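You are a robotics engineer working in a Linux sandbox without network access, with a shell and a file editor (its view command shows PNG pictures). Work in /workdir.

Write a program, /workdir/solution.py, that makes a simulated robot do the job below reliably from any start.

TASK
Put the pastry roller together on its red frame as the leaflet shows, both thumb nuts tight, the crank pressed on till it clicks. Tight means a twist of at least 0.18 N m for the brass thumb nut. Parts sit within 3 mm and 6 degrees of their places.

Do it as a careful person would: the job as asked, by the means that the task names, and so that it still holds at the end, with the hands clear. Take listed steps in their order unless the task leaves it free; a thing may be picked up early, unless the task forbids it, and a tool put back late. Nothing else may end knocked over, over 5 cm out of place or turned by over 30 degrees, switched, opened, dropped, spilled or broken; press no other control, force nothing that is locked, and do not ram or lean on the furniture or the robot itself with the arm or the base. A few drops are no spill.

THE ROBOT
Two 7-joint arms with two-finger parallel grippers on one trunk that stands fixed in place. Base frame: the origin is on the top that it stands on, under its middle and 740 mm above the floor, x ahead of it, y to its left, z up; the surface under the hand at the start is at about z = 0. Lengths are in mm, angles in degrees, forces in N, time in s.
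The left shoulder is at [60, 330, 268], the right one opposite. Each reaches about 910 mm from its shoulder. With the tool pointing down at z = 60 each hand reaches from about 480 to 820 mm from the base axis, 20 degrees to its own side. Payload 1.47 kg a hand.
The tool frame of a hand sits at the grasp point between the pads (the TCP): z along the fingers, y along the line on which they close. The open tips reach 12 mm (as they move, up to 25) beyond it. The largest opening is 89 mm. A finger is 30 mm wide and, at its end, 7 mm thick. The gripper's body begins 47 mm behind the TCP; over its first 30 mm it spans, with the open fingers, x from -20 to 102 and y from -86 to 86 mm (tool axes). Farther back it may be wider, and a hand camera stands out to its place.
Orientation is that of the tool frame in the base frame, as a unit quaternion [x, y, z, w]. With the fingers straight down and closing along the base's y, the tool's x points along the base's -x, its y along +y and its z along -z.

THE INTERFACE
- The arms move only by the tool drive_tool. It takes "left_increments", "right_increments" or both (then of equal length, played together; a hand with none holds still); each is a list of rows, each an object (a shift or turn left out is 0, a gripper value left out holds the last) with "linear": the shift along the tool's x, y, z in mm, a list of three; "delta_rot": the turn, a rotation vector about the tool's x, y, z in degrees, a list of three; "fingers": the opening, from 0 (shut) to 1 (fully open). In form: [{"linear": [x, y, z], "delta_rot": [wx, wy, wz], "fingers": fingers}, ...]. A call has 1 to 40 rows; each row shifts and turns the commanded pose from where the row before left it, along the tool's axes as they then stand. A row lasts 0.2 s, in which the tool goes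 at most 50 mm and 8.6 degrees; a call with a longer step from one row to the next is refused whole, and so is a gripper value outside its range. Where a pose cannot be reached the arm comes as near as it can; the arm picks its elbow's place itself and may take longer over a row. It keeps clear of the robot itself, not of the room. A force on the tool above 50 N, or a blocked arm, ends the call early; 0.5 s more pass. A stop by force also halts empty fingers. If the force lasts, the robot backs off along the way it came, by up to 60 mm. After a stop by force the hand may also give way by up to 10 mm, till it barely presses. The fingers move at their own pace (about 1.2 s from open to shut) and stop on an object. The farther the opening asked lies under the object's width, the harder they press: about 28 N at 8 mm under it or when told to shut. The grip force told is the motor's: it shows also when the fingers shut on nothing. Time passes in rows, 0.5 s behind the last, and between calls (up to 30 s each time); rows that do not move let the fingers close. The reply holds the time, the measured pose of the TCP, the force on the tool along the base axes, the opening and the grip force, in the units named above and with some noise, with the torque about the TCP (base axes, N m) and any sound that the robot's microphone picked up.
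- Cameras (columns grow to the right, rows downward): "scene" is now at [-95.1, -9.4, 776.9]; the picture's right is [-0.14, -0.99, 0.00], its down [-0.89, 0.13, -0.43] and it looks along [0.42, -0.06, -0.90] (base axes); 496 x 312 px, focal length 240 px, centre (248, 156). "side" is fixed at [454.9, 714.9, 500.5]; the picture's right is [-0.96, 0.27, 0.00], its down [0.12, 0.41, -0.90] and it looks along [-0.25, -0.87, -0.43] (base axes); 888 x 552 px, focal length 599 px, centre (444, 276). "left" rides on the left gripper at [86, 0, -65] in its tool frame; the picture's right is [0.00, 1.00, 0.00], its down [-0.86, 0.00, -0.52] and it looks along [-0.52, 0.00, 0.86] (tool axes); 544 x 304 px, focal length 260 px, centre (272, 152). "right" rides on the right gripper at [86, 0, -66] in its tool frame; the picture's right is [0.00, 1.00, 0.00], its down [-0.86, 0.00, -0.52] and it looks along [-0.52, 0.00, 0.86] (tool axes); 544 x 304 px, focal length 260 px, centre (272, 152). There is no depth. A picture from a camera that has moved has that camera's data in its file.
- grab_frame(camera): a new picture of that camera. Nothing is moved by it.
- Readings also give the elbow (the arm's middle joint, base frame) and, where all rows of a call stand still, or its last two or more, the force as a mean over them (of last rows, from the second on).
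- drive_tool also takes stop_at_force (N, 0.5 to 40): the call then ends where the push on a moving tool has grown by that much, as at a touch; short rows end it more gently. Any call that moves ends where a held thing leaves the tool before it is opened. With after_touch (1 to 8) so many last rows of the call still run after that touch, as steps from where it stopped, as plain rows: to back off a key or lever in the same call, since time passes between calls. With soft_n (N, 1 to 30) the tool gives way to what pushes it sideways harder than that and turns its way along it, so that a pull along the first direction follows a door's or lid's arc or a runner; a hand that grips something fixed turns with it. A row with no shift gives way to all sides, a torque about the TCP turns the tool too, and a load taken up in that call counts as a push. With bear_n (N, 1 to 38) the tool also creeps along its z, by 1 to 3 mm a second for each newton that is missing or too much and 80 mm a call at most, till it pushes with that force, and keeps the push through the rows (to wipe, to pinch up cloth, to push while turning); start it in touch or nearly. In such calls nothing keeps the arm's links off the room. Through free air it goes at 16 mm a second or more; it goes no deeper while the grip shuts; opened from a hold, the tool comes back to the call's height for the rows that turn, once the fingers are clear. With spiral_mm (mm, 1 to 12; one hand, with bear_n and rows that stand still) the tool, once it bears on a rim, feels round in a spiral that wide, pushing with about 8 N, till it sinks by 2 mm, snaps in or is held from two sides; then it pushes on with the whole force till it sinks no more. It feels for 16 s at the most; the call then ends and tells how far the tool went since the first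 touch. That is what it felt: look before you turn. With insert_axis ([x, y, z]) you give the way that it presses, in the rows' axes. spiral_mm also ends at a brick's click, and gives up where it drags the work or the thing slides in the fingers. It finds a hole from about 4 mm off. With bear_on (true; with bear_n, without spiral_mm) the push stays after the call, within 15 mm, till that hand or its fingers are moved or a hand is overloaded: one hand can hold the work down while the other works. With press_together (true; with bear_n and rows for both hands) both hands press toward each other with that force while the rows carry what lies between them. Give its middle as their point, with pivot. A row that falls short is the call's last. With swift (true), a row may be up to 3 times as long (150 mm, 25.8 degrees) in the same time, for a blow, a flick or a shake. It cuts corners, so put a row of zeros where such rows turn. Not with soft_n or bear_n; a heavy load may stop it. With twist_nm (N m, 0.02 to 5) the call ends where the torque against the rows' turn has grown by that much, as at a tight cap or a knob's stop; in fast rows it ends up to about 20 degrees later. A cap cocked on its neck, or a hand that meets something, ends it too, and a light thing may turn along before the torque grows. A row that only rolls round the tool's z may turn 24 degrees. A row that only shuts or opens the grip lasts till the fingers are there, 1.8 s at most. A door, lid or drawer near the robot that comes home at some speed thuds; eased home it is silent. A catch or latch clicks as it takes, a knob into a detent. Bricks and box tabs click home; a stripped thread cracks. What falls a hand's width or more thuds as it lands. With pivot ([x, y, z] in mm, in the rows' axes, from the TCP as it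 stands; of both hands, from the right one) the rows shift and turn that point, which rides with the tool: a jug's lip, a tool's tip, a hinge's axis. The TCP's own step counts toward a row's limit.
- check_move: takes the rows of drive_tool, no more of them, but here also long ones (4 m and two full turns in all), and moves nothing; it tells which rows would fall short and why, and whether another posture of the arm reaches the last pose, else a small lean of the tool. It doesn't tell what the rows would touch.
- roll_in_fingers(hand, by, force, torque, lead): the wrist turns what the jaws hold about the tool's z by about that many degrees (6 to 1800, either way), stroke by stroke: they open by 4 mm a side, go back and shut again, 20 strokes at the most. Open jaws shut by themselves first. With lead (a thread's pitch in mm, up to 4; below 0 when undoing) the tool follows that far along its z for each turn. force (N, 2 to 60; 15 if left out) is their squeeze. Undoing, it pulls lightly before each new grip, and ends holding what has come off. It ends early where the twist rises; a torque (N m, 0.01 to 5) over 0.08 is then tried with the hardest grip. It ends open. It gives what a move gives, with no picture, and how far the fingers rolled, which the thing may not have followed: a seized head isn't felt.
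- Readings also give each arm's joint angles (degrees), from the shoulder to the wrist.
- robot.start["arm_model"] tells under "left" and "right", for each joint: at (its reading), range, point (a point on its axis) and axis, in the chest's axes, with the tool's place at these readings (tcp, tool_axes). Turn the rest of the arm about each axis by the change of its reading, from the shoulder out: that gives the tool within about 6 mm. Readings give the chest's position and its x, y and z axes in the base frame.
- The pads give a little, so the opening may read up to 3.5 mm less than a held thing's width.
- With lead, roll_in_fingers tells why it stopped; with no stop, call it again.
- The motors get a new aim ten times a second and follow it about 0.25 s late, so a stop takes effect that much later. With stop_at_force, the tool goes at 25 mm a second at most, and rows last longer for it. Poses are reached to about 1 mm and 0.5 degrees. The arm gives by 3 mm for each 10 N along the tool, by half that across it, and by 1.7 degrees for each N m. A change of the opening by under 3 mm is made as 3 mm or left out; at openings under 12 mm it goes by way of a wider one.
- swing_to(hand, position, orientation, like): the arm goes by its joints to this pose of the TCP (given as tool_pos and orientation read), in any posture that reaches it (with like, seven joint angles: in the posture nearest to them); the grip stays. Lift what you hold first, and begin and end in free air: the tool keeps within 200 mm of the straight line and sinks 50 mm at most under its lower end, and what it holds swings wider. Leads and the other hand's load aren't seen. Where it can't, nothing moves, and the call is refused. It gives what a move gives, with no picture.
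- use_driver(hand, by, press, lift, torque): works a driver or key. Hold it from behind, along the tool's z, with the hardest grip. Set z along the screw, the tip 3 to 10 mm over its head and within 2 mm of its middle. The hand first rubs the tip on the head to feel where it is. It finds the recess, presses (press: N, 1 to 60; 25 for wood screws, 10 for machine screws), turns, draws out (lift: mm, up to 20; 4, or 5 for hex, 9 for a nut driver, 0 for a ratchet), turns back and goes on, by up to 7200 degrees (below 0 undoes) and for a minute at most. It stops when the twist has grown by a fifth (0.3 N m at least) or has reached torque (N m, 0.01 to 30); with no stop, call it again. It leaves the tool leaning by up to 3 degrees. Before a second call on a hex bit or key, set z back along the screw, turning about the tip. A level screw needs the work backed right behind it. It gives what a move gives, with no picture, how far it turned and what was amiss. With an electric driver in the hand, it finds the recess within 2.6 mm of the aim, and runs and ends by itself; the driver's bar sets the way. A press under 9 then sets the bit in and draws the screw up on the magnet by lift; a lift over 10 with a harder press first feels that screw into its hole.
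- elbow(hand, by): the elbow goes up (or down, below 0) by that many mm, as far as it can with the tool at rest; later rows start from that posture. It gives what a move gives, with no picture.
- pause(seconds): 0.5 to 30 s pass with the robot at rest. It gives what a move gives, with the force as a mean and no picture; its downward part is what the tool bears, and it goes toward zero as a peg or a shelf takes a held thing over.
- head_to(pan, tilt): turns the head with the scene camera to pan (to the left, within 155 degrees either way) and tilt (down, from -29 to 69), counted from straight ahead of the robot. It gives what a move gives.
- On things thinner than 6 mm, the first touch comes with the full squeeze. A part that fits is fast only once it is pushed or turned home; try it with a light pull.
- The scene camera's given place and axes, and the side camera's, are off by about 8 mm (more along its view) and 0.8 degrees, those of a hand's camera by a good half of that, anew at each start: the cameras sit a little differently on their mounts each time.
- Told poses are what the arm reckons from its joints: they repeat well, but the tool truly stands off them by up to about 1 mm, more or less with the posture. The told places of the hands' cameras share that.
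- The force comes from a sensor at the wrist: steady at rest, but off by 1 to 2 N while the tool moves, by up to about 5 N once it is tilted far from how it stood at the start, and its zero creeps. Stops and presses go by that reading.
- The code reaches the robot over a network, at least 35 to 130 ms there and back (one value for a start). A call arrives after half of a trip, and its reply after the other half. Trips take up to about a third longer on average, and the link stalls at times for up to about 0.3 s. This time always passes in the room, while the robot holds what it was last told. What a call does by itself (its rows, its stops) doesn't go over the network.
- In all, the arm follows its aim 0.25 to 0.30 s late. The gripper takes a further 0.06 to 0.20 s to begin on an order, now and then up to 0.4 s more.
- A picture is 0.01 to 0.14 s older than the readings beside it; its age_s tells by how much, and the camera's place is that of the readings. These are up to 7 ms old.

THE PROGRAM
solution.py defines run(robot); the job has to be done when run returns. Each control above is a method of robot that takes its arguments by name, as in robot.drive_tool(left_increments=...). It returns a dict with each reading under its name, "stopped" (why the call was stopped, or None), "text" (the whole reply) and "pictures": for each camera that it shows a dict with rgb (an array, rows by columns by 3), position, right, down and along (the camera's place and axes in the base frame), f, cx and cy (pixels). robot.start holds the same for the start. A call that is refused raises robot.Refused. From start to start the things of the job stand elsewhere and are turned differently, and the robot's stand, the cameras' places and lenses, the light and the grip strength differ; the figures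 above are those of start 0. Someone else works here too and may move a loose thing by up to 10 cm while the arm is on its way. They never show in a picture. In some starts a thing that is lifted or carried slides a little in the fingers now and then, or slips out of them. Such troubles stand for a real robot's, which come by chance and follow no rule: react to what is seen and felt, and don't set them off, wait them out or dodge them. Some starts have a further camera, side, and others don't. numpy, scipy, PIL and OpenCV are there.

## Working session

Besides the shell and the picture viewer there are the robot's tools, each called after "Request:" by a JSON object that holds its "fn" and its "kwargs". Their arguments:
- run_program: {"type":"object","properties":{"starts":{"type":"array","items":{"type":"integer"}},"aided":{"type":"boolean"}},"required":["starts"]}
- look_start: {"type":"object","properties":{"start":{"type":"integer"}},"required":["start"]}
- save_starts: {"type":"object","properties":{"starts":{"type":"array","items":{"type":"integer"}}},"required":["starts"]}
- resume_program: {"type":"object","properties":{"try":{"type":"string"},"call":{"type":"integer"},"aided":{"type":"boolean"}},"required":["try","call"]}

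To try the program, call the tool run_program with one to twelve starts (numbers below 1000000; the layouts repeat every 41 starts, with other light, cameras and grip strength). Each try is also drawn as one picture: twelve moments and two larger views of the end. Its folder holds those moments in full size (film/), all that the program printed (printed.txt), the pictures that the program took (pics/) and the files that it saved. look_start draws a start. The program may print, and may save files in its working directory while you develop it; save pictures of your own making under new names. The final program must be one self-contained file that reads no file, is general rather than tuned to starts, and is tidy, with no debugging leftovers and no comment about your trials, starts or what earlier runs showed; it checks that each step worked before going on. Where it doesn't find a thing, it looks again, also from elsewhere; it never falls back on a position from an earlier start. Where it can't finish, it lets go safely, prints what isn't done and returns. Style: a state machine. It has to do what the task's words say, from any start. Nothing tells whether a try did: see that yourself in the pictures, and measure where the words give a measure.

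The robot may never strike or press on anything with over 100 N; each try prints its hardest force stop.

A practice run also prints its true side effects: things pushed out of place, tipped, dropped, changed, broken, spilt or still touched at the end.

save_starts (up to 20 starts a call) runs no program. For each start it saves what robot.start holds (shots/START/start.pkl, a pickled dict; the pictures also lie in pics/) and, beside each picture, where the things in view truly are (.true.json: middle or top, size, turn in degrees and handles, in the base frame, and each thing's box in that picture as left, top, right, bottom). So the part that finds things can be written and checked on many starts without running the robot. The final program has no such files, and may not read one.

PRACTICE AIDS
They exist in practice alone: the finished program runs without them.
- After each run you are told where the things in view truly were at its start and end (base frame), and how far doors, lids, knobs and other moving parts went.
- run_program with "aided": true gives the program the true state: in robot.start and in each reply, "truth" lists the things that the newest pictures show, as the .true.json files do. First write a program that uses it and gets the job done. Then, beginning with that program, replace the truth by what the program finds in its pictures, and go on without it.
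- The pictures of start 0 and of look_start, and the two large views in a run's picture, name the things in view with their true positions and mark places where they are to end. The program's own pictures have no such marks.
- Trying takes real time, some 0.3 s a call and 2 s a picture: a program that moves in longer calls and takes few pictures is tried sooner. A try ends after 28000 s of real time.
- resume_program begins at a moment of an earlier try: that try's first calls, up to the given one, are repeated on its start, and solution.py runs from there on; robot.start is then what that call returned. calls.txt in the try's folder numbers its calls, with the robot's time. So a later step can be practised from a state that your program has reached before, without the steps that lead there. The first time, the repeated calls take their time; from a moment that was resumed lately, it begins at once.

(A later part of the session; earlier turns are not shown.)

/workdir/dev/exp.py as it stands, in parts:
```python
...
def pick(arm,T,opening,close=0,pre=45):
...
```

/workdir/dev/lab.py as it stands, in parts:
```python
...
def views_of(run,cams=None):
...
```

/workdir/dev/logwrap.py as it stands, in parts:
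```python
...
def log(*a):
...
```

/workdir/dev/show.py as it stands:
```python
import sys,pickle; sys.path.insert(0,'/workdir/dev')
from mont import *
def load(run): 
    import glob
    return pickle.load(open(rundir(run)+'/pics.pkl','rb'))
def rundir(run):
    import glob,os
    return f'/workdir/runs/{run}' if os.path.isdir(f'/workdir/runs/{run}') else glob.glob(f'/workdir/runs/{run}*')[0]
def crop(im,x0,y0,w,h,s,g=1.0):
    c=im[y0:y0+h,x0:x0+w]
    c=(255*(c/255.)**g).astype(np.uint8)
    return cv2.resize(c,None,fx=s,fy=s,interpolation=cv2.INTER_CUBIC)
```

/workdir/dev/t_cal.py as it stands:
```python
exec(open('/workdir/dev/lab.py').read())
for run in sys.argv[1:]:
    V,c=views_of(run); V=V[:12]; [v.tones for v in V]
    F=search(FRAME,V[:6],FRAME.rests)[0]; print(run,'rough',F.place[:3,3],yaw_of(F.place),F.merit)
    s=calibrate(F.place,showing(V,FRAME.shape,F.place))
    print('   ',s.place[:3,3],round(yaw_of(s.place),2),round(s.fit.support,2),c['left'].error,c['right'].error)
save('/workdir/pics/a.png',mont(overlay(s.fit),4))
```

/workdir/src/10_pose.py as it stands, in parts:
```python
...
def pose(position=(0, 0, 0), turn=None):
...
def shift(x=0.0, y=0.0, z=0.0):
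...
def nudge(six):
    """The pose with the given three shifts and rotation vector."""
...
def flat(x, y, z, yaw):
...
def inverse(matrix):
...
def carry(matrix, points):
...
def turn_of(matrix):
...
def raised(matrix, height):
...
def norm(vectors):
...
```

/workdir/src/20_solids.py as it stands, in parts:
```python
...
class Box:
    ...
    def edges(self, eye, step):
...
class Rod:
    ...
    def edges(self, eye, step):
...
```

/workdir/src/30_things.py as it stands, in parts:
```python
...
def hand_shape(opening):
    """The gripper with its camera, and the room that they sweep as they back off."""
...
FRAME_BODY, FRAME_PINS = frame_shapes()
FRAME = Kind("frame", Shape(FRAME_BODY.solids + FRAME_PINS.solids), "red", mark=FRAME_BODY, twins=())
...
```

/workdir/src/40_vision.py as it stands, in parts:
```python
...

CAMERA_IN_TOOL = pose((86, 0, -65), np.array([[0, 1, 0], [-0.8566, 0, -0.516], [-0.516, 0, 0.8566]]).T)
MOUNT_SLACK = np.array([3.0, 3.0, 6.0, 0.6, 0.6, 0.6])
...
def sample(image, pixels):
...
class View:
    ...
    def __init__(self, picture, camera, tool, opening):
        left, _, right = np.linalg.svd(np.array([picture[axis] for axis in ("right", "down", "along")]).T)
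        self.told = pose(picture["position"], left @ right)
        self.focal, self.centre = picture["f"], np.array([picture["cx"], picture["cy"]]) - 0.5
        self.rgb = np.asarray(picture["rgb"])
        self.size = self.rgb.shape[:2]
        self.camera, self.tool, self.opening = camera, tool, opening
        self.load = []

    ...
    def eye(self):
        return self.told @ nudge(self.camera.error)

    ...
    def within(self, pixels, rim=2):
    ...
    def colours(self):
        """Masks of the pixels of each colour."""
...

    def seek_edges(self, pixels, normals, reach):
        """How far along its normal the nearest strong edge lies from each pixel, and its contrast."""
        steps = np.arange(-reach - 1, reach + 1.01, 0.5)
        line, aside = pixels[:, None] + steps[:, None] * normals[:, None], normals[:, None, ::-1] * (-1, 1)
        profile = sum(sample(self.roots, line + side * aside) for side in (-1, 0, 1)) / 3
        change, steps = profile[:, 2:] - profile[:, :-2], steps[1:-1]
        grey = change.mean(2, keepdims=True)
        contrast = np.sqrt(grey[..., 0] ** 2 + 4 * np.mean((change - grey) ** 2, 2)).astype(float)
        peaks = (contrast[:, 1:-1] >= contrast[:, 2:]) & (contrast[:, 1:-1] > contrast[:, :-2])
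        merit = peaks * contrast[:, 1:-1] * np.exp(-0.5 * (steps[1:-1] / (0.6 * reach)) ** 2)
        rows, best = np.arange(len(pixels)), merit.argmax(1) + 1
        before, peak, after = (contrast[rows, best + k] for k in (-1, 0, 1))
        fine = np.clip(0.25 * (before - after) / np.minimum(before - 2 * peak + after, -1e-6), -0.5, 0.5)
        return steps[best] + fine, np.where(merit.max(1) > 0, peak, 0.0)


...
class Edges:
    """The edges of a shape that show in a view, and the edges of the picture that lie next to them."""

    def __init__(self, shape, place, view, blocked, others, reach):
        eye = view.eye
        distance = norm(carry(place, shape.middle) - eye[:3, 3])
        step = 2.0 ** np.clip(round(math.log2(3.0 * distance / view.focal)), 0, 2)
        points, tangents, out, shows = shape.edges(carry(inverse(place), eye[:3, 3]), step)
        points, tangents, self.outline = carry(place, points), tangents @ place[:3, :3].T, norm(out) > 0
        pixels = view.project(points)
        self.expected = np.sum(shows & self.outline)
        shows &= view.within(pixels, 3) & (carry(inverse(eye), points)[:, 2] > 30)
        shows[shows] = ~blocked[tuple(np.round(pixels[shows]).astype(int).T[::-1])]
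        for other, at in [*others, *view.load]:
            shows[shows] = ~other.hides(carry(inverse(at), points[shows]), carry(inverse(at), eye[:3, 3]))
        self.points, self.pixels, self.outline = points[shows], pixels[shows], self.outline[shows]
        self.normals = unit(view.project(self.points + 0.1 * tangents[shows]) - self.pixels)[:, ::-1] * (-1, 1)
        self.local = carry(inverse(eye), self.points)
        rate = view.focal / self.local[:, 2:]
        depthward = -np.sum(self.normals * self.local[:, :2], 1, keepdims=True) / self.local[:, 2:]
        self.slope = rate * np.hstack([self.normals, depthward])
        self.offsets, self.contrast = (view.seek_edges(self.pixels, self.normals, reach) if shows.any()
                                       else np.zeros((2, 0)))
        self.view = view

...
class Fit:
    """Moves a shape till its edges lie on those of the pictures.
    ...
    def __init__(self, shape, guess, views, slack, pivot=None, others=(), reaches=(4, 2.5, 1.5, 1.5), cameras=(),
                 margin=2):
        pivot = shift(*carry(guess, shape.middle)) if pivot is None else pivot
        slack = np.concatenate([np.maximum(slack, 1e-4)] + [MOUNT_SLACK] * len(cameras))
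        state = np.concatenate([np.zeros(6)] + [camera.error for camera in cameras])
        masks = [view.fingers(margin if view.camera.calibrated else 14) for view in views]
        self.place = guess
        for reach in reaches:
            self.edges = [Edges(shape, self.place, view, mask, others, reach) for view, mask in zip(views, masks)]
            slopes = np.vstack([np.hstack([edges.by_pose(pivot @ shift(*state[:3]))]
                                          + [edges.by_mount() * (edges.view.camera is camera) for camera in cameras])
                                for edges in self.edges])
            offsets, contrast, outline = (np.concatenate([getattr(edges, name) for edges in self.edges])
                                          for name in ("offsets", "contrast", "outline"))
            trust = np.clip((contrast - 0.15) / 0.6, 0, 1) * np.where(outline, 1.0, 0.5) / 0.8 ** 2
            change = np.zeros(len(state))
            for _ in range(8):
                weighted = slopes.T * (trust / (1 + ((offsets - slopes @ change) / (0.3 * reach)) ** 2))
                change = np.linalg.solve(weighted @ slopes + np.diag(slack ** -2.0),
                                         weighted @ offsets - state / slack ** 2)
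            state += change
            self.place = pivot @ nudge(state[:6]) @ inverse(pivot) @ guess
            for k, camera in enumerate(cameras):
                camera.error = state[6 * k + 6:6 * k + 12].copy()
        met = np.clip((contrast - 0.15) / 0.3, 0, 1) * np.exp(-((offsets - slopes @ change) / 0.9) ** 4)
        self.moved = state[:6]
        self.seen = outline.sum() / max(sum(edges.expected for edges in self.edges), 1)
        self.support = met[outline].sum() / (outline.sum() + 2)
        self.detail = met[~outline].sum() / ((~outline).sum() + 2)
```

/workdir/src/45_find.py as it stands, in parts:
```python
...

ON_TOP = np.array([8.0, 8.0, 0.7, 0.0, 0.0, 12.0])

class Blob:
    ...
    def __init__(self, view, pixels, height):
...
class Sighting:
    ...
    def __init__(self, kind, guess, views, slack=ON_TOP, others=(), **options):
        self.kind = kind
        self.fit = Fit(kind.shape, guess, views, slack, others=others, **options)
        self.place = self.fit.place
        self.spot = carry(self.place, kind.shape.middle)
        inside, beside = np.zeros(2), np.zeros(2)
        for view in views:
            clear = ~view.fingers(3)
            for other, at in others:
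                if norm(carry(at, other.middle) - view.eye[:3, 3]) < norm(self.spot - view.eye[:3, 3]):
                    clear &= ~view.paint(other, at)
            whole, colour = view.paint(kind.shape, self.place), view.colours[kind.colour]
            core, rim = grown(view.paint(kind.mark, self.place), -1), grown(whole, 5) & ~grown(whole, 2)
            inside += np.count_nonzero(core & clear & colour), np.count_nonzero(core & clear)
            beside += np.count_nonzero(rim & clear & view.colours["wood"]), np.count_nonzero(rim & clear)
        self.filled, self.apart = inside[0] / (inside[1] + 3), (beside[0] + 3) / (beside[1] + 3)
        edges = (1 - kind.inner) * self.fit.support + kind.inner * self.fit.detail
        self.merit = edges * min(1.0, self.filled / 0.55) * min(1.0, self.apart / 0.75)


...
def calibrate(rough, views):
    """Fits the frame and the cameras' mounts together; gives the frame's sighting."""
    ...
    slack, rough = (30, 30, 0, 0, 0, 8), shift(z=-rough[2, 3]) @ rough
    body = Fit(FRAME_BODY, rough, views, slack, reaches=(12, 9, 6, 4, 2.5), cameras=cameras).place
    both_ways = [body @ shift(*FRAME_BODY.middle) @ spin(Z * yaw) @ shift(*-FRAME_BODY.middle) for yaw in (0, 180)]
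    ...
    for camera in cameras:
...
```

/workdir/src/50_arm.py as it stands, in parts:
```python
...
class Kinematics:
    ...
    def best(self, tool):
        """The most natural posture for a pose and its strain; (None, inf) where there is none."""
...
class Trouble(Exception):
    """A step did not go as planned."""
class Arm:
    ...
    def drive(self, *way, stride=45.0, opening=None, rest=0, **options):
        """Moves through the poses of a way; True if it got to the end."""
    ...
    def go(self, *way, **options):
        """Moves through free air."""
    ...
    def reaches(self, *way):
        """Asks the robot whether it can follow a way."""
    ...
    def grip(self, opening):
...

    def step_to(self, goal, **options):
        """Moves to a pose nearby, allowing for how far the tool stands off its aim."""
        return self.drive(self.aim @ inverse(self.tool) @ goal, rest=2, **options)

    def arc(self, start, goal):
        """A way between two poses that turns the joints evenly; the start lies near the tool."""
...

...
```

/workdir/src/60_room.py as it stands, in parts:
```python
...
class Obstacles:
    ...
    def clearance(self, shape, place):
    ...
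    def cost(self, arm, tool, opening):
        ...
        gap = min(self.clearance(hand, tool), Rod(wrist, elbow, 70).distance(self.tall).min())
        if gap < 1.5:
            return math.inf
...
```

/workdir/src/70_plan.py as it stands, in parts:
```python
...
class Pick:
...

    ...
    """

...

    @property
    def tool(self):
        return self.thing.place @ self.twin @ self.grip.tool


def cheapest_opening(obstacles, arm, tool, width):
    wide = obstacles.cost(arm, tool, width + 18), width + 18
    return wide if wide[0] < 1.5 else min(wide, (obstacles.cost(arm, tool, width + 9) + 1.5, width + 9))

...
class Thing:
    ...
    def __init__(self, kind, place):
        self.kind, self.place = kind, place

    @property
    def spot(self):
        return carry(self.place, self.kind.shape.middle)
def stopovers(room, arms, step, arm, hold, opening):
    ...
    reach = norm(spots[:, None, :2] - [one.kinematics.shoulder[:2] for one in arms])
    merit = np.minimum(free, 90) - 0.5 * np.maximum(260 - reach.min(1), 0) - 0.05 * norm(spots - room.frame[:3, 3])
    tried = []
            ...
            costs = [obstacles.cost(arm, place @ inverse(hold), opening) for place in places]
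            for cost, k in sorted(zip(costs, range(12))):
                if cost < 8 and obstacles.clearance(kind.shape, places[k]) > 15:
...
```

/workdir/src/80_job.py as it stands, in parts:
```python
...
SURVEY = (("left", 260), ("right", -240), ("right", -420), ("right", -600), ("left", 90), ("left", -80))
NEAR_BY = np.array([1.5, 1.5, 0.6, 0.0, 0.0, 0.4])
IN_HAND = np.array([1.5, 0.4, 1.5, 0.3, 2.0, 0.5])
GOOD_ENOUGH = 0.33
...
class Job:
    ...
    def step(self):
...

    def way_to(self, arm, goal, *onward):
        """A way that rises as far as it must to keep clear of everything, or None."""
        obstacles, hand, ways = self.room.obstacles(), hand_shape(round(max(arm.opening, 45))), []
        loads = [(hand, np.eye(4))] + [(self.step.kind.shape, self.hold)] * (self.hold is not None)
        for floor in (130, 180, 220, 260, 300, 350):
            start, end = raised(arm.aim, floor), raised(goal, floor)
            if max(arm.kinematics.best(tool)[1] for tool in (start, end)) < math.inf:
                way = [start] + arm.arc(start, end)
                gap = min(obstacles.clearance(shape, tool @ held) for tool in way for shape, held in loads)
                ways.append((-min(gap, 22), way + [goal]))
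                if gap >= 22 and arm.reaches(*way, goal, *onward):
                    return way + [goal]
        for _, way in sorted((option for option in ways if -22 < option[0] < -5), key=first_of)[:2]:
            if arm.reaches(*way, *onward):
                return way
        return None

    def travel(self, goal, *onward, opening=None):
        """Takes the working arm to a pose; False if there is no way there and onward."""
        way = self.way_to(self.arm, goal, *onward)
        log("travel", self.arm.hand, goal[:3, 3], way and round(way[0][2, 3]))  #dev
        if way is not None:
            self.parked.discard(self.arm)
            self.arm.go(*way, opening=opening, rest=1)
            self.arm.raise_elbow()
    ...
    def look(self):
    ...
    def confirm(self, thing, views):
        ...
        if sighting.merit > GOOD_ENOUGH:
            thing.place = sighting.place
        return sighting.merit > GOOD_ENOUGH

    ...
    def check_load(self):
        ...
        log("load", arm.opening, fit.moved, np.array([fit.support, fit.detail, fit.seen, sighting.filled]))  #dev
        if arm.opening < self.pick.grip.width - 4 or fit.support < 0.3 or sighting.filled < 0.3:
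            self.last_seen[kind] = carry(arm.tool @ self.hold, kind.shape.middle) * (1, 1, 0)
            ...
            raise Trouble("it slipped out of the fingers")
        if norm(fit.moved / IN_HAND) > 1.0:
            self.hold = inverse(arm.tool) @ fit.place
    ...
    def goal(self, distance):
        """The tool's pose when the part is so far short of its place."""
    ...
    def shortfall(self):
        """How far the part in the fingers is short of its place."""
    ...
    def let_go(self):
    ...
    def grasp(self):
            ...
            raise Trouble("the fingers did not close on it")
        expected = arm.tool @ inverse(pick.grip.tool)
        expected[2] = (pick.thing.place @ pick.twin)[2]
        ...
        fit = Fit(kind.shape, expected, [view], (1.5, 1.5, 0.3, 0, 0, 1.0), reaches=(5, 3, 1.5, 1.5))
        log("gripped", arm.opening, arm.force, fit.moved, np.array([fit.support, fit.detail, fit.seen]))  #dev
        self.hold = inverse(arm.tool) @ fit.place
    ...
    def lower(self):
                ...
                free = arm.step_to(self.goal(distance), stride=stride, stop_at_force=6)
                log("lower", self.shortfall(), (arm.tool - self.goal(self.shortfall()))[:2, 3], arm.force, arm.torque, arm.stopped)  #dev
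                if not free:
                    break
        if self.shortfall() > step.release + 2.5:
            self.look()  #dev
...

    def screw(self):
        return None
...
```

```bash
cd /workdir && python3 - <<'E'
exec(open('/workdir/dev/lab.py').read())
P=load('017_start0'); V,c=views_of('017_start0')
np.set_printoptions(precision=4)
for (n,h,p,rd),v in list(zip(P,V))[12:34]:
    rel=inverse(v.tool)@v.told
    print(n,rd[h+'_orientation'],rd[h+'_tool_pos'],p['position'],np.round(turn_of(rel@inverse(CAMERA_IN_TOOL)),2),np.round(rel[:3,3],2),p.get('age_s'))
print(P[20][2].keys(),P[20][2]['right'],P[20][3]['right_joint angles'])
E
```

```text
39 [0.804, 0.594, -0.001, 0.002] [432.8, 78.0, 144.6] [458.1 160.1 210.7] [ 0.14 -0.17 -0.03] [ 85.65   0.2  -66.44] 0.047
41 [0.802, 0.598, -0.003, 0.002] [432.5, 78.2, 79.5] [457.5 160.5 145. ] [ 0.11 -0.15  0.  ] [ 85.54   0.45 -66.12] 0.045
46 [0.802, 0.597, 0.0, -0.001] [433.4, 79.3, 39.4] [457.8 161.1 105.5] [ 0.11 -0.2  -0.04] [ 85.44  -0.2  -66.  ] 0.037
49 [0.802, 0.597, 0.0, -0.001] [433.6, 80.1, 96.5] [458.4 161.8 162.7] [ 0.12 -0.22 -0.05] [ 85.46   0.21 -66.1 ] 0.035
52 [1.0, 0.001, -0.001, 0.0] [289.5, 8.1, 246.9] [376.1   7.6 312.9] [-0.05 -0.19 -0.  ] [ 86.47   0.67 -66.17] 0.05
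54 [1.0, 0.001, 0.01, 0.0] [288.3, 9.7, 214.8] [373.1   9.2 283. ] [ 0.02 -0.07 -0.07] [ 86.15   0.67 -66.49] 0.049
64 [1.0, 0.005, 0.01, -0.001] [288.2, 9.9, 206.9] [373.4   9.7 275.1] [-0.02 -0.11 -0.03] [ 86.54   0.92 -66.48] 0.046
67 [0.919, -0.394, 0.0, 0.004] [163.6, 165.4, 145.6] [223.5 102.2 212.2] [-0.06 -0.12 -0.07] [ 87.29   0.68 -66.32] 0.031
69 [0.919, -0.394, 0.0, 0.004] [164.6, 163.6, 79.8] [224.  100.4 146.4] [-0.06 -0.13 -0.08] [ 86.94   1.04 -66.32] 0.053
74 [0.919, -0.394, -0.001, 0.0] [164.6, 164.5, 39.0] [224.3 101.1 105.3] [-0.09 -0.1  -0.09] [ 86.96   0.52 -66.46] 0.044
77 [0.919, -0.394, -0.001, 0.0] [165.4, 164.5, 96.5] [225.3 101.2 162.8] [-0.1  -0.12 -0.08] [ 87.03   0.31 -66.46] 0.033
80 [1.0, 0.002, -0.004, 0.004] [290.3, -131.0, 246.5] [ 377.4 -131.   312.3] [-0.04 -0.23  0.04] [ 86.57   0.88 -66.49] 0.043
82 [1.0, -0.001, 0.0, -0.001] [289.4, -129.9, 214.4] [ 375.8 -131.   280.6] [-0.07 -0.21 -0.03] [ 86.4    0.79 -66.2 ] 0.032
92 [1.0, 0.0, 0.002, -0.001] [289.8, -130.8, 206.9] [ 376.1 -131.6  273.4] [-0.05 -0.25 -0.02] [ 86.57   0.67 -66.16] 0.051
96 [-0.096, 0.995, -0.001, -0.003] [286.5, -216.4, 133.4] [ 201.8 -234.   199.9] [-0.01 -0.02 -0.03] [ 86.91  -1.18 -65.96] 0.034
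98 [-0.096, 0.995, 0.0, -0.003] [286.9, -215.0, 67.8] [ 202.3 -232.1  134.2] [ 0.06 -0.05  0.02] [ 86.7   -0.57 -65.88] 0.033
103 [-0.096, 0.995, 0.002, 0.003] [286.4, -214.1, 28.5] [ 201.3 -231.8   94.2] [-0.03  0.05 -0.02] [ 86.49  -0.88 -66.25] 0.034
106 [-0.096, 0.995, 0.002, 0.002] [286.1, -214.8, 84.9] [ 200.9 -232.3  150.6] [-0.05  0.01  0.01] [ 86.69  -0.65 -66.08] 0.022
109 [0.707, 0.707, 0.001, 0.005] [289.3, -35.9, 159.9] [288.9  50.4 225.3] [ 0.07 -0.07 -0.04] [ 85.93   0.16 -65.89] 0.046
111 [0.713, 0.701, 0.007, -0.006] [289.8, -35.0, 130.1] [291.2  49.4 198. ] [ 0.09 -0.16 -0.06] [ 85.65   0.05 -66.34] 0.034
120 [0.711, 0.703, 0.01, -0.005] [289.9, -35.9, 206.7] [290.5  48.2 274.6] [ 0.09 -0.15  0.04] [ 85.53   0.11 -66.1 ] 0.04
123 [0.84, 0.543, 0.0, 0.001] [399.7, -125.7, 127.8] [435.1 -47.5 194. ] [ 0.11 -0.09 -0.02] [ 85.77   0.28 -66.29] 0.036
dict_keys(['position', 'right', 'down', 'along', 'f', 'cx', 'cy', 'age_s', 'rgb']) [-0.7234 -0.6904  0.0083] [46.1, 22.0, 33.4, 118.9, -17.2, 44.2, 136.5]
```

```bash
cd /workdir && python3 - <<'E'
exec(open('/workdir/dev/lab.py').read())
L=pickle.load(open('/workdir/runs/017_start0/log.pkl','rb'))
for r in L:
    if r[0] in (43,44,45,71,72,73,100,101,102,59,60,61,87,88,89): print(r[0],r[3]['clock'],r[3]['right_tool_pos'],r[3]['right_orientation'],r[3]['right_joint angles'])
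print([ (r[0],r[3]['left_tool_pos']) for r in L if 'left_tool_pos' in r[3] and 40<r[0]<50])
for run in ('017_start0','017_start2','017_start1'):
  V,c=views_of(run)
  for h in ('left','right'):
    W=[v for v in V if v.hand==h]
    A=np.vstack([np.hstack([v.tool[:3,:3],np.eye(3)]) for v in W]); b=np.concatenate([v.told[:3,3]-v.tool[:3,3] for v in W])
    x=np.linalg.lstsq(A,b,rcond=1e-2)[0]; print(run,h,len(W),x,(A@x-b).reshape(-1,3).std(0))
E
```

```text
43 75.2 [433.4, 79.3, 39.3] [0.802, 0.597, 0.0, -0.001] [26.9, 33.0, 22.7, 107.7, -17.8, 42.9, -13.8]
44 76.7 [433.4, 79.3, 39.4] [0.802, 0.597, 0.0, -0.001] [26.9, 33.0, 22.7, 107.7, -17.8, 42.8, -13.8]
45 77.7 [433.4, 79.3, 39.4] [0.802, 0.597, 0.0, -0.001] [26.9, 33.0, 22.7, 107.7, -17.8, 42.8, -13.8]
59 97.5 [288.3, 9.6, 116.6] [1.0, 0.005, 0.01, -0.001] [29.9, -2.4, 26.6, 139.6, 0.2, 41.7, 55.8]
60 98.7 [288.3, 9.6, 116.6] [1.0, 0.005, 0.01, -0.001] [29.9, -2.4, 26.6, 139.6, 0.2, 41.7, 55.8]
61 99.5 [288.3, 9.6, 116.6] [1.0, 0.005, 0.01, -0.001] [29.9, -2.4, 26.6, 139.6, 0.2, 41.7, 55.8]
71 111.7 [164.7, 164.4, 40.2] [0.919, -0.394, -0.001, 0.0] [48.4, 26.8, 30.3, 119.7, -21.2, 38.7, 139.2]
72 113.1 [164.6, 164.5, 39.0] [0.919, -0.394, -0.001, 0.0] [48.5, 27.0, 30.2, 119.7, -21.3, 38.6, 139.3]
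73 114.2 [164.6, 164.5, 39.0] [0.919, -0.394, -0.001, 0.0] [48.5, 27.0, 30.2, 119.7, -21.3, 38.6, 139.3]
87 134.8 [290.4, -130.8, 116.7] [1.0, 0.0, 0.001, 0.0] [33.0, -22.7, 8.3, 159.0, 4.6, 43.4, 37.4]
88 135.8 [290.0, -130.9, 115.8] [1.0, 0.0, 0.001, 0.0] [33.1, -22.7, 8.3, 159.2, 4.6, 43.3, 37.4]
89 136.7 [290.1, -130.7, 116.0] [1.0, 0.0, 0.001, 0.0] [33.1, -22.7, 8.3, 159.2, 4.6, 43.3, 37.4]
100 153.0 [286.4, -214.1, 28.4] [-0.096, 0.995, 0.002, 0.003] [45.3, -14.9, -23.2, 172.4, -15.4, 21.8, -153.8]
101 154.4 [286.4, -214.1, 28.5] [-0.096, 0.995, 0.002, 0.003] [45.3, -15.0, -23.1, 172.4, -15.5, 21.8, -153.8]
102 155.4 [286.4, -214.1, 28.5] [-0.096, 0.995, 0.002, 0.003] [45.3, -15.0, -23.1, 172.4, -15.5, 21.8, -153.8]
[(42, [310.1, 567.8, 330.7]), (43, [310.1, 567.8, 330.7]), (44, [310.1, 567.8, 330.7]), (45, [310.1, 567.8, 330.7]), (47, [310.1, 567.8, 330.7]), (48, [310.1, 567.8, 330.7])]
017_start0 left 10 [ 85.79   0.06 -65.29  -0.29   0.36  -0.36] [0.16 0.14 0.2 ]
017_start0 right 51 [ 86.46  -0.01 -66.3   -0.03  -0.81  -0.02] [0.19 0.17 0.19]
017_start2 left 6 [ 86.47   0.08 -65.96  -0.39   0.25   0.16] [0.1  0.21 0.13]
017_start2 right 52 [ 86.43  -0.02 -66.13   0.35  -0.83   0.16] [0.13 0.19 0.19]
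017_start1 left 6 [ 86.37   0.03 -66.49   0.47   0.28  -0.6 ] [0.13 0.14 0.2 ]
017_start1 right 10 [ 86.39   0.04 -66.1   -0.81  -0.13   0.33] [0.21 0.13 0.19]
```

```bash
cd /workdir && python3 - <<'E'
p='src/40_vision.py'; s=open(p).read()
s=s.replace("CAMERA_IN_TOOL = pose((86, 0, -65),","CAMERA_IN_TOOL = pose((86.3, 0, -66),")
old=s[s.index('        left, _, right = np.linalg.svd'):s.index('        self.focal, self.centre')]
s=s.replace(old,'')
s=s.replace("return self.told @ nudge(self.camera.error)","return self.tool @ CAMERA_IN_TOOL @ nudge(self.camera.error)")
s=s.replace('''    def seek_edges(self, pixels, normals, reach):
        """How far along its normal the nearest strong edge lies from each pixel, and its contrast."""
''','''    def seek_edges(self, pixels, normals, reach, colour=None):
        """How far along its normal the nearest strong edge lies from each pixel, and its contrast.

        With a colour, only the borders of that colour count as edges.
        """
        image = self.roots if colour is None else np.dstack([self.colours[colour].astype(np.float32) * 2] * 3)
''')
s=s.replace("profile = sum(sample(self.roots, line + side * aside)","profile = sum(sample(image, line + side * aside)")
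s=s.replace("def __init__(self, shape, place, view, blocked, others, reach):","def __init__(self, shape, place, view, blocked, others, reach, colour):")
s=s.replace("        shows &= view.within(pixels, 3) &","        shows &= (self.outline | (colour is None)) & view.within(pixels, 3) &")
s=s.replace("view.seek_edges(self.pixels, self.normals, reach) if","view.seek_edges(self.pixels, self.normals, reach, colour) if")
s=s.replace("                 margin=2):","                 margin=2, colour=None):")
s=s.replace("self.edges = [Edges(shape, self.place, view, mask, others, reach) for view, mask in zip(views, masks)]","self.edges = [Edges(shape, self.place, view, mask, others, reach, colour)\n                          for view, mask in zip(views, masks)]")
open(p,'w').write(s)
p='src/45_find.py'; s=open(p).read()
s=s.replace("body = Fit(FRAME_BODY, rough, views, slack, reaches=(12, 9, 6, 4, 2.5), cameras=cameras).place","body = Fit(FRAME_BODY, rough, views, slack, reaches=(24, 16, 10, 6, 4, 3), cameras=cameras, colour=FRAME.colour).place")
open(p,'w').write(s)
E
sed -i 's/V=V\[:12\]/V=[v for v in V[:12] if v.opening<10]/' dev/t_cal.py; python3 dev/t_cal.py 016_start5 016_start7 016_start10 016_start13 016_start18 016_start30 017_start0 017_start2 017_start1
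cat > dev/x.py <<'E'
def EXPERIMENT(job,name):
    arm=job.arm; step=job.step
    arm.step_to(job.goal(step.entry-22),stride=2,stop_at_force=6); log('jam',job.shortfall(),arm.force)
    job.look()
    p0=arm.tool[:3,3].copy()
    arm.drive(rest=3,bear_n=6,spiral_mm=3); log('spiral',job.shortfall(),arm.tool[:3,3]-p0,arm.force,arm.stopped)
    job.look()
E
python3 dev/build.py dev /workdir/runs/017_start2/cp/0149_lower.pkl dev/x.py; ls runs/017_start2/cp | tr '\n' ' '
```

```text
016_start5 rough [ 343.22 -111.53    0.49] 0.5664168090510133 0.6366723006929379
    [ 339.24 -110.06   -0.  ] 0.18 0.85 [ 2.37  1.94  8.84  0.06  0.24 -0.32] [ 3.83  0.    7.36 -0.17  0.1   0.01]
016_start7 rough [335.35 -55.15  -0.8 ] -0.06085658401017689 0.8567143222120772
    [340.24 -60.15  -0.  ] -0.51 0.7 [-2.25 -4.56 -2.67 -0.1  -0.51  0.16] [-2.44  2.96 -2.45  0.37  0.16  0.12]
016_start10 rough [ 292.77 -112.24   -1.1 ] -0.10106729925238013 0.8868723340591231
    [ 289.71 -110.39   -0.  ] -0.05 0.82 [ 1.61  1.44 -2.8  -0.17  0.23  0.05] [ 0.51  2.85 -1.81  0.04 -0.03  0.31]
016_start13 rough [287.39 -59.21   0.17] -1.1032473384414963 0.7262656411469379
    [289.87 -60.04   0.  ] -0.03 0.81 [-2.44 -2.71 -0.43 -0.44  0.06 -0.95] [-4.16 -2.18 -0.78 -0.09  0.34 -0.4 ]
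016_start18 rough [346.27 -63.29  -0.48] -0.5182889258643854 0.7532555977655544
    [340.43 -60.12  -0.  ] 0.13 0.79 [ 3.69  2.88 -0.1  -0.06  0.43 -0.33] [ 2.71  1.38 -2.32  0.24 -0.13 -0.13]
016_start30 rough [285.48 -12.21  -0.26] -0.8799753645126727 0.4880320611216859
    [290.02  -9.72  -0.  ] 0.02 0.86 [-6.12  0.57 -0.61  0.39  0.2  -0.15] [ 2.14  0.15  2.62  0.04 -0.11 -0.03]
017_start0 rough [292.42 -53.45  -3.5 ] 0.7788656151235215 0.6079789842193294
    [289.9  -59.84  -0.  ] -0.1 0.89 [  2.31  -3.36 -11.15   0.05  -0.1    0.64] [ 3.8   0.16 -3.33 -0.18 -0.02  0.29]
017_start2 rough [ 343.08 -263.38    1.63] -0.15055767496655217 0.8126903888444998
    [ 340.65 -260.36    0.  ] 0.02 0.81 [-0.69 -5.39 12.37 -0.14 -0.38  0.05] [ 2.61  0.08  4.49 -0.34  0.18 -0.36]
017_start1 rough [312.6  -27.71  -1.31] 179.582810153641 0.5519843156011498
    [340.07  -9.84   0.  ] -0.23 0.78 [ 2.33  2.23 -4.49 -0.37  0.14 -0.06] [-2.55  3.12 -3.29  0.17 -0.03 -0.25]
0000_survey.pkl 0036_choose.pkl 0038_approach.pkl 0043_grasp.pkl 0049_offer.pkl 0056_lower.pkl 0061_inspect.pkl 0064_choose.pkl 0066_approach.pkl 0071_grasp.pkl 0077_offer.pkl 0084_lower.pkl 0087_offer.pkl 0094_lower.pkl 0099_inspect.pkl 0102_choose.pkl 0104_approach.pkl 0109_grasp.pkl 0115_offer.pkl 0122_lower.pkl 0126_inspect.pkl 0129_choose.pkl 0131_approach.pkl 0136_grasp.pkl 0142_offer.pkl 0149_lower.pkl 0152_offer.pkl 0159_lower.pkl 0162_offer.pkl 0169_lower.pkl 0172_offer.pkl 0179_lower.pkl 0182_offer.pkl 0189_lower.pkl 0192_offer.pkl 0199_lower.pkl 0202_give_up.pkl 
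```

Request:
{"fn": "resume_program", "kwargs": {"try": "017_start2", "call": 149}}

```text
start 2: the program ran to its end; ended at 222 s after 4 calls; force stops 0; side effects: roller spacer1 is still touched; roller drive is still touched; picture: runs/018_start2/film.png
truly, at the start (base frame, mm): bearing block middle [154.0, -195.0, 15.0], turned -41.0 degrees; bearing block middle [160.0, -102.0, 15.0], turned -127.0 degrees; roller spacer middle [466.0, -312.0, 5.0], turned 62.0 degrees; bearing block middle [205.0, -423.0, 15.0], turned -19.0 degrees; bearing block middle [181.0, 69.0, 15.0], turned -90.0 degrees; roller spacer middle [294.0, -84.0, 5.0], turned -16.0 degrees; wooden drive roller middle [361.0, -410.0, 18.0], turned -95.0 degrees; white top roller middle [358.0, -485.0, 18.0], turned -93.0 degrees; roller bridge middle [406.0, -71.0, 12.0], turned 139.0 degrees; feed chute middle [154.0, -530.0, 9.0], turned -99.0 degrees; brass thumb nut middle [159.0, -260.0, 9.0], turned -121.0 degrees; brass thumb nut middle [543.0, 75.0, 9.0], turned -157.0 degrees; roller crank middle [415.0, -575.0, 10.0], turned -15.0 degrees; pastry roller leaflet middle [622.0, -263.0, 133.0], turned -91.0 degrees
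truly, at the end (base frame, mm): bearing block middle [154.0, -195.0, 15.0], turned -41.0 degrees; bearing block middle [340.0, -330.0, 70.0], turned 90.0 degrees; roller spacer middle [466.0, -312.0, 5.0], turned 62.0 degrees; bearing block middle [205.0, -423.0, 15.0], turned -19.0 degrees; bearing block middle [340.0, -190.0, 70.0], turned -90.0 degrees; roller spacer middle [340.0, -191.0, 99.0], turned -90.0 degrees; wooden drive roller middle [340.0, -270.0, 79.0], turned 180.0 degrees; white top roller middle [358.0, -485.0, 18.0], turned -93.0 degrees; roller bridge middle [406.0, -71.0, 12.0], turned 139.0 degrees; feed chute middle [154.0, -530.0, 9.0], turned -99.0 degrees; brass thumb nut middle [159.0, -260.0, 9.0], turned -121.0 degrees; brass thumb nut middle [543.0, 75.0, 9.0], turned -157.0 degrees; roller crank middle [415.0, -575.0, 10.0], turned -15.0 degrees; pastry roller leaflet middle [622.0, -263.0, 133.0], turned -91.0 degrees; stamp spring middle [390.0, 412.0, 11.0], turned -90.0 degrees; green stamp plunger middle [280.0, 510.0, 34.0], turned -78.0 degrees
nk and bears again, or is held from two sides; the commanded pose is now the measured one
  [152] spiral 7.39 [ -1.3  -0.1 -67.6] [ 0.3 -0.2  0.5] stopped in row 3 (right hand): it sank and bears again, or is held from two sides; the commanded pose is now the measured one
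clock 221.3 real 315 cpu 0
```

```bash
cd /workdir && python3 - <<'E'
p='src/50_arm.py'; s=open(p).read()
old=s[s.index('    def step_to('):s.index('    def arc(')]
new='''    def step_to(self, goal, **options):
        """Moves to a pose nearby, allowing for a part of what the tool stands off its aim."""
        return self.drive(shift(*0.3 * (self.aim - self.tool)[:3, 3]) @ goal, rest=2, **options)

'''
s=s.replace(old,new)
open(p,'w').write(s)

p='src/60_room.py'; s=open(p).read()
old=s[s.index('        if gap < 1.5:'):]
new='''        if gap < 1.5 or carry(tool, hand.hull)[:, 2].min() < 0.5:
            return math.inf
        spots = np.array([tool[:2, 3], wrist[:2]])
        crowding = max(230 - norm(spots - arm.kinematics.shoulder[:2] * (1, -1)).min(), 0) / 6
        crowding += max(140 - norm(spots).min(), 0) / 12
        return (strain + crowding + 6 * max(1 - gap / 12, 0) ** 2
                + 3 * np.clip(1 - self.gap(hand, tool, self.strange) / 8, 0, 2))
'''
s=s.replace(old,new)
open(p,'w').write(s)

p='src/70_plan.py'; s=open(p).read()
s=s.replace("- 0.05 * norm(spots - room.frame[:3, 3])","- 0.08 * norm(spots - arm.tool[:3, 3])")
s=s.replace("for cost, k in sorted(zip(costs, range(12))):","for cost, k in sorted(zip(costs, range(12)))[:6:2]:")
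s=s.replace('''    @property
    def spot(self):
        return carry(self.place, self.kind.shape.middle)
''','''    @property
    def spot(self):
        return carry(self.place, self.kind.shape.middle)

    def lies_at(self, place):
        """Takes a new place, on the table."""
        self.place = shift(z=-carry(place, self.kind.shape.hull)[:, 2].min()) @ place
''')
s=s.replace("        self.kind, self.place = kind, place\n\n    @property\n    def spot","        self.kind = kind\n        self.lies_at(place)\n\n    @property\n    def spot")
open(p,'w').write(s)

p='src/45_find.py'; s=open(p).read()
s=s.replace("ON_TOP = np.array([8.0, 8.0, 0.7, 0.0, 0.0, 12.0])","ON_TOP = np.array([8.0, 8.0, 0.3, 0.0, 0.0, 12.0])")
s=s.replace("min(1.0, self.filled / 0.55)","min(1.0, self.filled / 0.45)")
open(p,'w').write(s)

p='src/80_job.py'; s=open(p).read()
old=s[s.index('    def way_to('):s.index('    def travel(')]
new='''    def way_to(self, arm, goal, *onward):
        """A way that rises as far as it must to keep clear of everything, or None."""
        obstacles, ways = self.room.obstacles(), []
        loads = [(hand_shape(round(max(arm.opening, 45))), np.eye(4))]
        loads += [(self.step.kind.shape, self.hold)] * (self.hold is not None)

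        def gap(tools):
            return min(obstacles.clearance(shape, tool @ held) for tool in tools for shape, held in loads)

        def above(tool):
            tools = [raised(tool, height) for height in sorted({max(floor, tool[2, 3]) for floor in FLOORS})]
            return [tool for tool in tools if arm.kinematics.best(tool)[1] < math.inf]

        starts, ends = above(arm.aim) or [arm.aim], above(goal)
        for start, end in sorted(itertools.product(starts, ends), key=lambda pair: pair[0][2, 3] + pair[1][2, 3]):
            arc = arm.arc(start, end)
            ways.append((-min(gap([start] + arc), 22), [start] + arc + [goal]))
            if sum(option[0] <= -22 for option in ways) == 3:
                break
        ways = [way for narrowness, way in sorted(ways, key=first_of) if narrowness < -4]
        return next((way for way in ways[:3:2] if arm.reaches(*way, *onward)), None)

'''
s=s.replace(old,new)
s=s.replace("NEAR_BY = np.array([1.5, 1.5, 0.6, 0.0, 0.0, 0.4])\nIN_HAND = np.array([1.5, 0.4, 1.5, 0.3, 2.0, 0.5])","FLOORS = (130, 180, 225, 280, 340)\nNEAR_BY = np.array([1.5, 1.5, 0.2, 0.0, 0.0, 0.4])\nIN_HAND = np.array([1.5, 0.0, 1.5, 0.0, 2.0, 0.0])")
s=s.replace("self.arm.go(*way, opening=opening, rest=1)","self.arm.go(*way, opening=opening, rest=2)")
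s=s.replace("            thing.place = sighting.place\n","            thing.lies_at(sighting.place)\n")
s=s.replace("if norm(fit.moved / IN_HAND) > 1.0:","if norm(fit.moved[[0, 2, 4]] / IN_HAND[[0, 2, 4]]) > 1.3:")
s=s.replace("if arm.opening < self.pick.grip.width - 4 or fit.support < 0.3 or sighting.filled < 0.3:","if arm.opening < self.pick.grip.width - 4 or fit.support < 0.3:")
old=s[s.index('        expected = arm.tool @ inverse(pick.grip.tool)'):s.index('        log("gripped"')]
new='''        lay, pinched = pick.thing.place @ pick.twin, arm.tool @ inverse(pick.grip.tool)
        expected = flat(*pinched[:2, 3], lay[2, 3], turn_of(pinched @ inverse(lay))[2]) @ pose(turn=lay[:3, :3])
        fit = Fit(kind.shape, expected, [self.look()], (1.5, 1.5, 0.1, 0, 0, 0.7), reaches=(5, 3, 1.5, 1.5))
'''
s=s.replace(old,new)
old=s[s.index('        if self.shortfall() > step.release + 2.5:'):s.index('    def screw(')]
new='''        if self.shortfall() > step.release + 3:
            jam = arm.tool[:3, 3]  #dev
            arm.drive(rest=2, bear_n=5, spiral_mm=3)
            log("spiral", self.shortfall(), arm.tool[:3, 3] - jam, arm.stopped)  #dev
        if self.shortfall() > step.release + 3:
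            raise Trouble("it does not go on")
        self.let_go()
        return self.inspect

'''
s=s.replace(old,new)
s=s.replace('arm.force, arm.torque, arm.stopped)  #dev','arm.force, arm.torque, bool(arm.stopped))  #dev')
open(p,'w').write(s)
E
python3 dev/build.py dev
```

```text
(no output)
```

Request:
{"fn": "run_program", "kwargs": {"starts": [0,1,2,3], "aided": true}}

```text
start 0: the program ran to its end; ended at 140 s after 87 calls; force stops 0; side effects: roller low0 is still touched; picture: runs/019_start0/film.png
truly, at the start (base frame, mm): bearing block middle [266.0, 285.0, 15.0], turned 63.0 degrees; bearing block middle [434.0, 80.0, 15.0], turned -17.0 degrees; roller spacer middle [401.0, -126.0, 5.0], turned 155.0 degrees; bearing block middle [150.0, -175.0, 15.0], turned 127.0 degrees; bearing block middle [165.0, 166.0, 15.0], turned 44.0 degrees; roller spacer middle [146.0, -51.0, 5.0], turned -49.0 degrees; wooden drive roller middle [320.0, -207.0, 18.0], turned -79.0 degrees; white top roller middle [362.0, -294.0, 18.0], turned -82.0 degrees; roller bridge middle [314.0, 134.0, 12.0], turned -176.0 degrees; feed chute middle [161.0, -287.0, 9.0], turned -87.0 degrees; brass thumb nut middle [94.0, 30.0, 9.0], turned -5.0 degrees; brass thumb nut middle [394.0, 12.0, 9.0], turned 163.0 degrees; roller crank middle [371.0, -379.0, 10.0], turned 15.0 degrees; pastry roller leaflet middle [568.0, -67.0, 133.0], turned -90.0 degrees; pink tiffin tier middle [275.0, -560.0, 15.0], turned 0.0 degrees; blue tiffin lid middle [275.0, -688.0, 14.0], turned 0.0 degrees
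truly, at the end (base frame, mm): bearing block middle [290.0, -130.0, 101.0], turned -90.0 degrees; bearing block middle [290.0, 10.0, 70.0], turned -91.0 degrees; roller spacer middle [401.0, -126.0, 5.0], turned 155.0 degrees; bearing block middle [150.0, -175.0, 15.0], turned 127.0 degrees; bearing block middle [165.0, 166.0, 15.0], turned 44.0 degrees; roller spacer middle [146.0, -51.0, 5.0], turned -49.0 degrees; wooden drive roller middle [320.0, -207.0, 18.0], turned -79.0 degrees; white top roller middle [362.0, -294.0, 18.0], turned -82.0 degrees; roller bridge middle [314.0, 134.0, 12.0], turned -176.0 degrees; feed chute middle [161.0, -287.0, 9.0], turned -87.0 degrees; brass thumb nut middle [94.0, 30.0, 9.0], turned -5.0 degrees; brass thumb nut middle [394.0, 12.0, 9.0], turned 163.0 degrees; roller crank middle [371.0, -379.0, 10.0], turned 15.0 degrees; pastry roller leaflet middle [568.0, -67.0, 133.0], turned -90.0 degrees; orange stamp button middle [400.0, 540.0, 10.0], turned -90.0 degrees; green stamp button middle [400.0, 612.0, 10.0], turned -90.0 degrees
lower right block: it does not go on
[87] t=140 == recover (lower right block)
clock 140.3 real 254 cpu 11

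start 1: the program ran to its end; ended at 312 s after 221 calls; force stops 1, the hardest at 62 N; side effects: roller low1 is still touched; picture: runs/019_start1/film.png
truly, at the start (base frame, mm): bearing block middle [204.0, 18.0, 15.0], turned 146.0 degrees; bearing block middle [301.0, 177.0, 15.0], turned 15.0 degrees; roller spacer middle [458.0, -81.0, 5.0], turned 179.0 degrees; bearing block middle [88.0, 213.0, 15.0], turned -140.0 degrees; bearing block middle [171.0, 204.0, 15.0], turned 123.0 degrees; roller spacer middle [236.0, 303.0, 5.0], turned -79.0 degrees; wooden drive roller middle [285.0, -159.0, 18.0], turned -89.0 degrees; white top roller middle [380.0, -233.0, 18.0], turned -93.0 degrees; roller bridge middle [439.0, 80.0, 12.0], turned -76.0 degrees; feed chute middle [194.0, -274.0, 9.0], turned 92.0 degrees; brass thumb nut middle [379.0, 341.0, 9.0], turned 140.0 degrees; brass thumb nut middle [511.0, 288.0, 9.0], turned 18.0 degrees; roller crank middle [417.0, -314.0, 10.0], turned -14.0 degrees; pink tiffin tier middle [325.0, -510.0, 15.0], turned 0.0 degrees; pastry roller leaflet middle [607.0, -11.0, 133.0], turned -91.0 degrees; blue tiffin lid middle [325.0, -638.0, 14.0], turned 0.0 degrees
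truly, at the end (base frame, mm): bearing block middle [340.0, 61.0, 70.0], turned 90.0 degrees; bearing block middle [340.0, -80.0, 70.0], turned -90.0 degrees; roller spacer middle [340.0, 60.0, 90.0], turned 90.0 degrees; bearing block middle [159.0, 89.0, 36.0], turned -150.0 degrees; bearing block middle [340.0, 60.0, 109.0], turned 90.0 degrees; roller spacer middle [340.0, -80.0, 90.0], turned -90.0 degrees; wooden drive roller middle [341.0, -17.0, 80.0], turned -180.0 degrees; white top roller middle [380.0, -233.0, 18.0], turned -93.0 degrees; roller bridge middle [439.0, 80.0, 12.0], turned -76.0 degrees; feed chute middle [194.0, -274.0, 9.0], turned 92.0 degrees; brass thumb nut middle [379.0, 341.0, 9.0], turned 140.0 degrees; brass thumb nut middle [511.0, 288.0, 9.0], turned 18.0 degrees; roller crank middle [417.0, -314.0, 10.0], turned -14.0 degrees; blue tiffin lid middle [325.0, -638.0, 14.0], turned 0.0 degrees; yellow tiffin tier middle [145.0, -650.0, 15.0], turned 0.0 degrees; tiffin carrier leaflet middle [569.0, -770.0, 133.0], turned -90.0 degrees
upper right block: the left arm: stopped in row 1 (left hand): the force on the tool passed its limit at 62 N (the readings are from after the stop); the commanded pose is now the measured one
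[221] t=312 == recover (upper right block)
clock 311.8 real 484 cpu 13

start 2: the program ran to its end; ended at 230 s after 156 calls; force stops 0; side effects: none; picture: runs/019_start2/film.png
truly, at the start (base frame, mm): bearing block middle [154.0, -195.0, 15.0], turned -41.0 degrees; bearing block middle [160.0, -102.0, 15.0], turned -127.0 degrees; roller spacer middle [466.0, -312.0, 5.0], turned 62.0 degrees; bearing block middle [205.0, -423.0, 15.0], turned -19.0 degrees; bearing block middle [181.0, 69.0, 15.0], turned -90.0 degrees; roller spacer middle [294.0, -84.0, 5.0], turned -16.0 degrees; wooden drive roller middle [361.0, -410.0, 18.0], turned -95.0 degrees; white top roller middle [358.0, -485.0, 18.0], turned -93.0 degrees; roller bridge middle [406.0, -71.0, 12.0], turned 139.0 degrees; feed chute middle [154.0, -530.0, 9.0], turned -99.0 degrees; brass thumb nut middle [159.0, -260.0, 9.0], turned -121.0 degrees; brass thumb nut middle [543.0, 75.0, 9.0], turned -157.0 degrees; roller crank middle [415.0, -575.0, 10.0], turned -15.0 degrees; pastry roller leaflet middle [622.0, -263.0, 133.0], turned -91.0 degrees
truly, at the end (base frame, mm): bearing block middle [154.0, -195.0, 15.0], turned -41.0 degrees; bearing block middle [340.0, -330.0, 70.0], turned 90.0 degrees; roller spacer middle [470.0, -252.0, 5.0], turned 36.0 degrees; bearing block middle [205.0, -423.0, 15.0], turned -19.0 degrees; bearing block middle [340.0, -190.0, 70.0], turned -90.0 degrees; roller spacer middle [340.0, -190.0, 90.0], turned -90.0 degrees; wooden drive roller middle [340.0, -270.0, 80.0], turned -180.0 degrees; white top roller middle [358.0, -485.0, 18.0], turned -93.0 degrees; roller bridge middle [406.0, -71.0, 12.0], turned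 139.0 degrees; feed chute middle [154.0, -530.0, 9.0], turned -99.0 degrees; brass thumb nut middle [159.0, -260.0, 9.0], turned -121.0 degrees; brass thumb nut middle [543.0, 75.0, 9.0], turned -157.0 degrees; roller crank middle [415.0, -575.0, 10.0], turned -15.0 degrees; pastry roller leaflet middle [622.0, -263.0, 133.0], turned -91.0 degrees; stamp spring middle [390.0, 412.0, 11.0], turned -90.0 degrees; green stamp plunger middle [280.0, 510.0, 34.0], turned -78.0 degrees
right spacer: the fingers did not close on it
[156] t=230 == recover (right spacer)
clock 230.1 real 362 cpu 11

start 3: the program ran to its end; ended at 41 s after 26 calls; force stops 0; side effects: none; picture: runs/019_start3/film.png
truly, at the start (base frame, mm): bearing block middle [249.0, -205.0, 15.0], turned 116.0 degrees; bearing block middle [352.0, -115.0, 15.0], turned 89.0 degrees; roller spacer middle [188.0, -415.0, 5.0], turned 85.0 degrees; bearing block middle [219.0, -43.0, 15.0], turned 63.0 degrees; bearing block middle [433.0, -294.0, 15.0], turned -115.0 degrees; roller spacer middle [138.0, -249.0, 5.0], turned -178.0 degrees; wooden drive roller middle [335.0, -510.0, 18.0], turned -79.0 degrees; white top roller middle [407.0, -596.0, 18.0], turned -96.0 degrees; roller bridge middle [466.0, -176.0, 12.0], turned -90.0 degrees; feed chute middle [97.0, -622.0, 9.0], turned 54.0 degrees; brass thumb nut middle [561.0, -95.0, 9.0], turned 106.0 degrees; brass thumb nut middle [289.0, -148.0, 9.0], turned 26.0 degrees; roller crank middle [335.0, -693.0, 10.0], turned 2.0 degrees; yellow stamp shell middle [360.0, 70.0, 17.0], turned -90.0 degrees; green stamp shell middle [440.0, 70.0, 17.0], turned -100.0 degrees; orange stamp shell middle [280.0, 70.0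, 17.0], turned -82.0 degrees
truly, at the end (base frame, mm): bearing block middle [249.0, -205.0, 15.0], turned 116.0 degrees; bearing block middle [352.0, -115.0, 15.0], turned 89.0 degrees; roller spacer middle [188.0, -415.0, 5.0], turned 85.0 degrees; bearing block middle [219.0, -43.0, 15.0], turned 63.0 degrees; bearing block middle [433.0, -294.0, 15.0], turned -115.0 degrees; roller spacer middle [138.0, -249.0, 5.0], turned -178.0 degrees; wooden drive roller middle [335.0, -510.0, 18.0], turned -79.0 degrees; white top roller middle [407.0, -596.0, 18.0], turned -96.0 degrees; roller bridge middle [466.0, -176.0, 12.0], turned -90.0 degrees; feed chute middle [97.0, -622.0, 9.0], turned 54.0 degrees; brass thumb nut middle [561.0, -95.0, 9.0], turned 106.0 degrees; brass thumb nut middle [289.0, -148.0, 9.0], turned 26.0 degrees; roller crank middle [335.0, -693.0, 10.0], turned 2.0 degrees; stamp spring middle [390.0, 312.0, 11.0], turned -90.0 degrees; orange stamp plunger middle [360.0, 410.0, 34.0], turned -70.0 degrees; green stamp button middle [450.0, 312.0, 10.0], turned -90.0 degrees
lower left block: the left arm: stopped in row 27 (left hand): the arm was blocked; the commanded pose is now the measured one
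[26] t=41 == recover (lower left block)
clock 41.3 real 67 cpu 1
```

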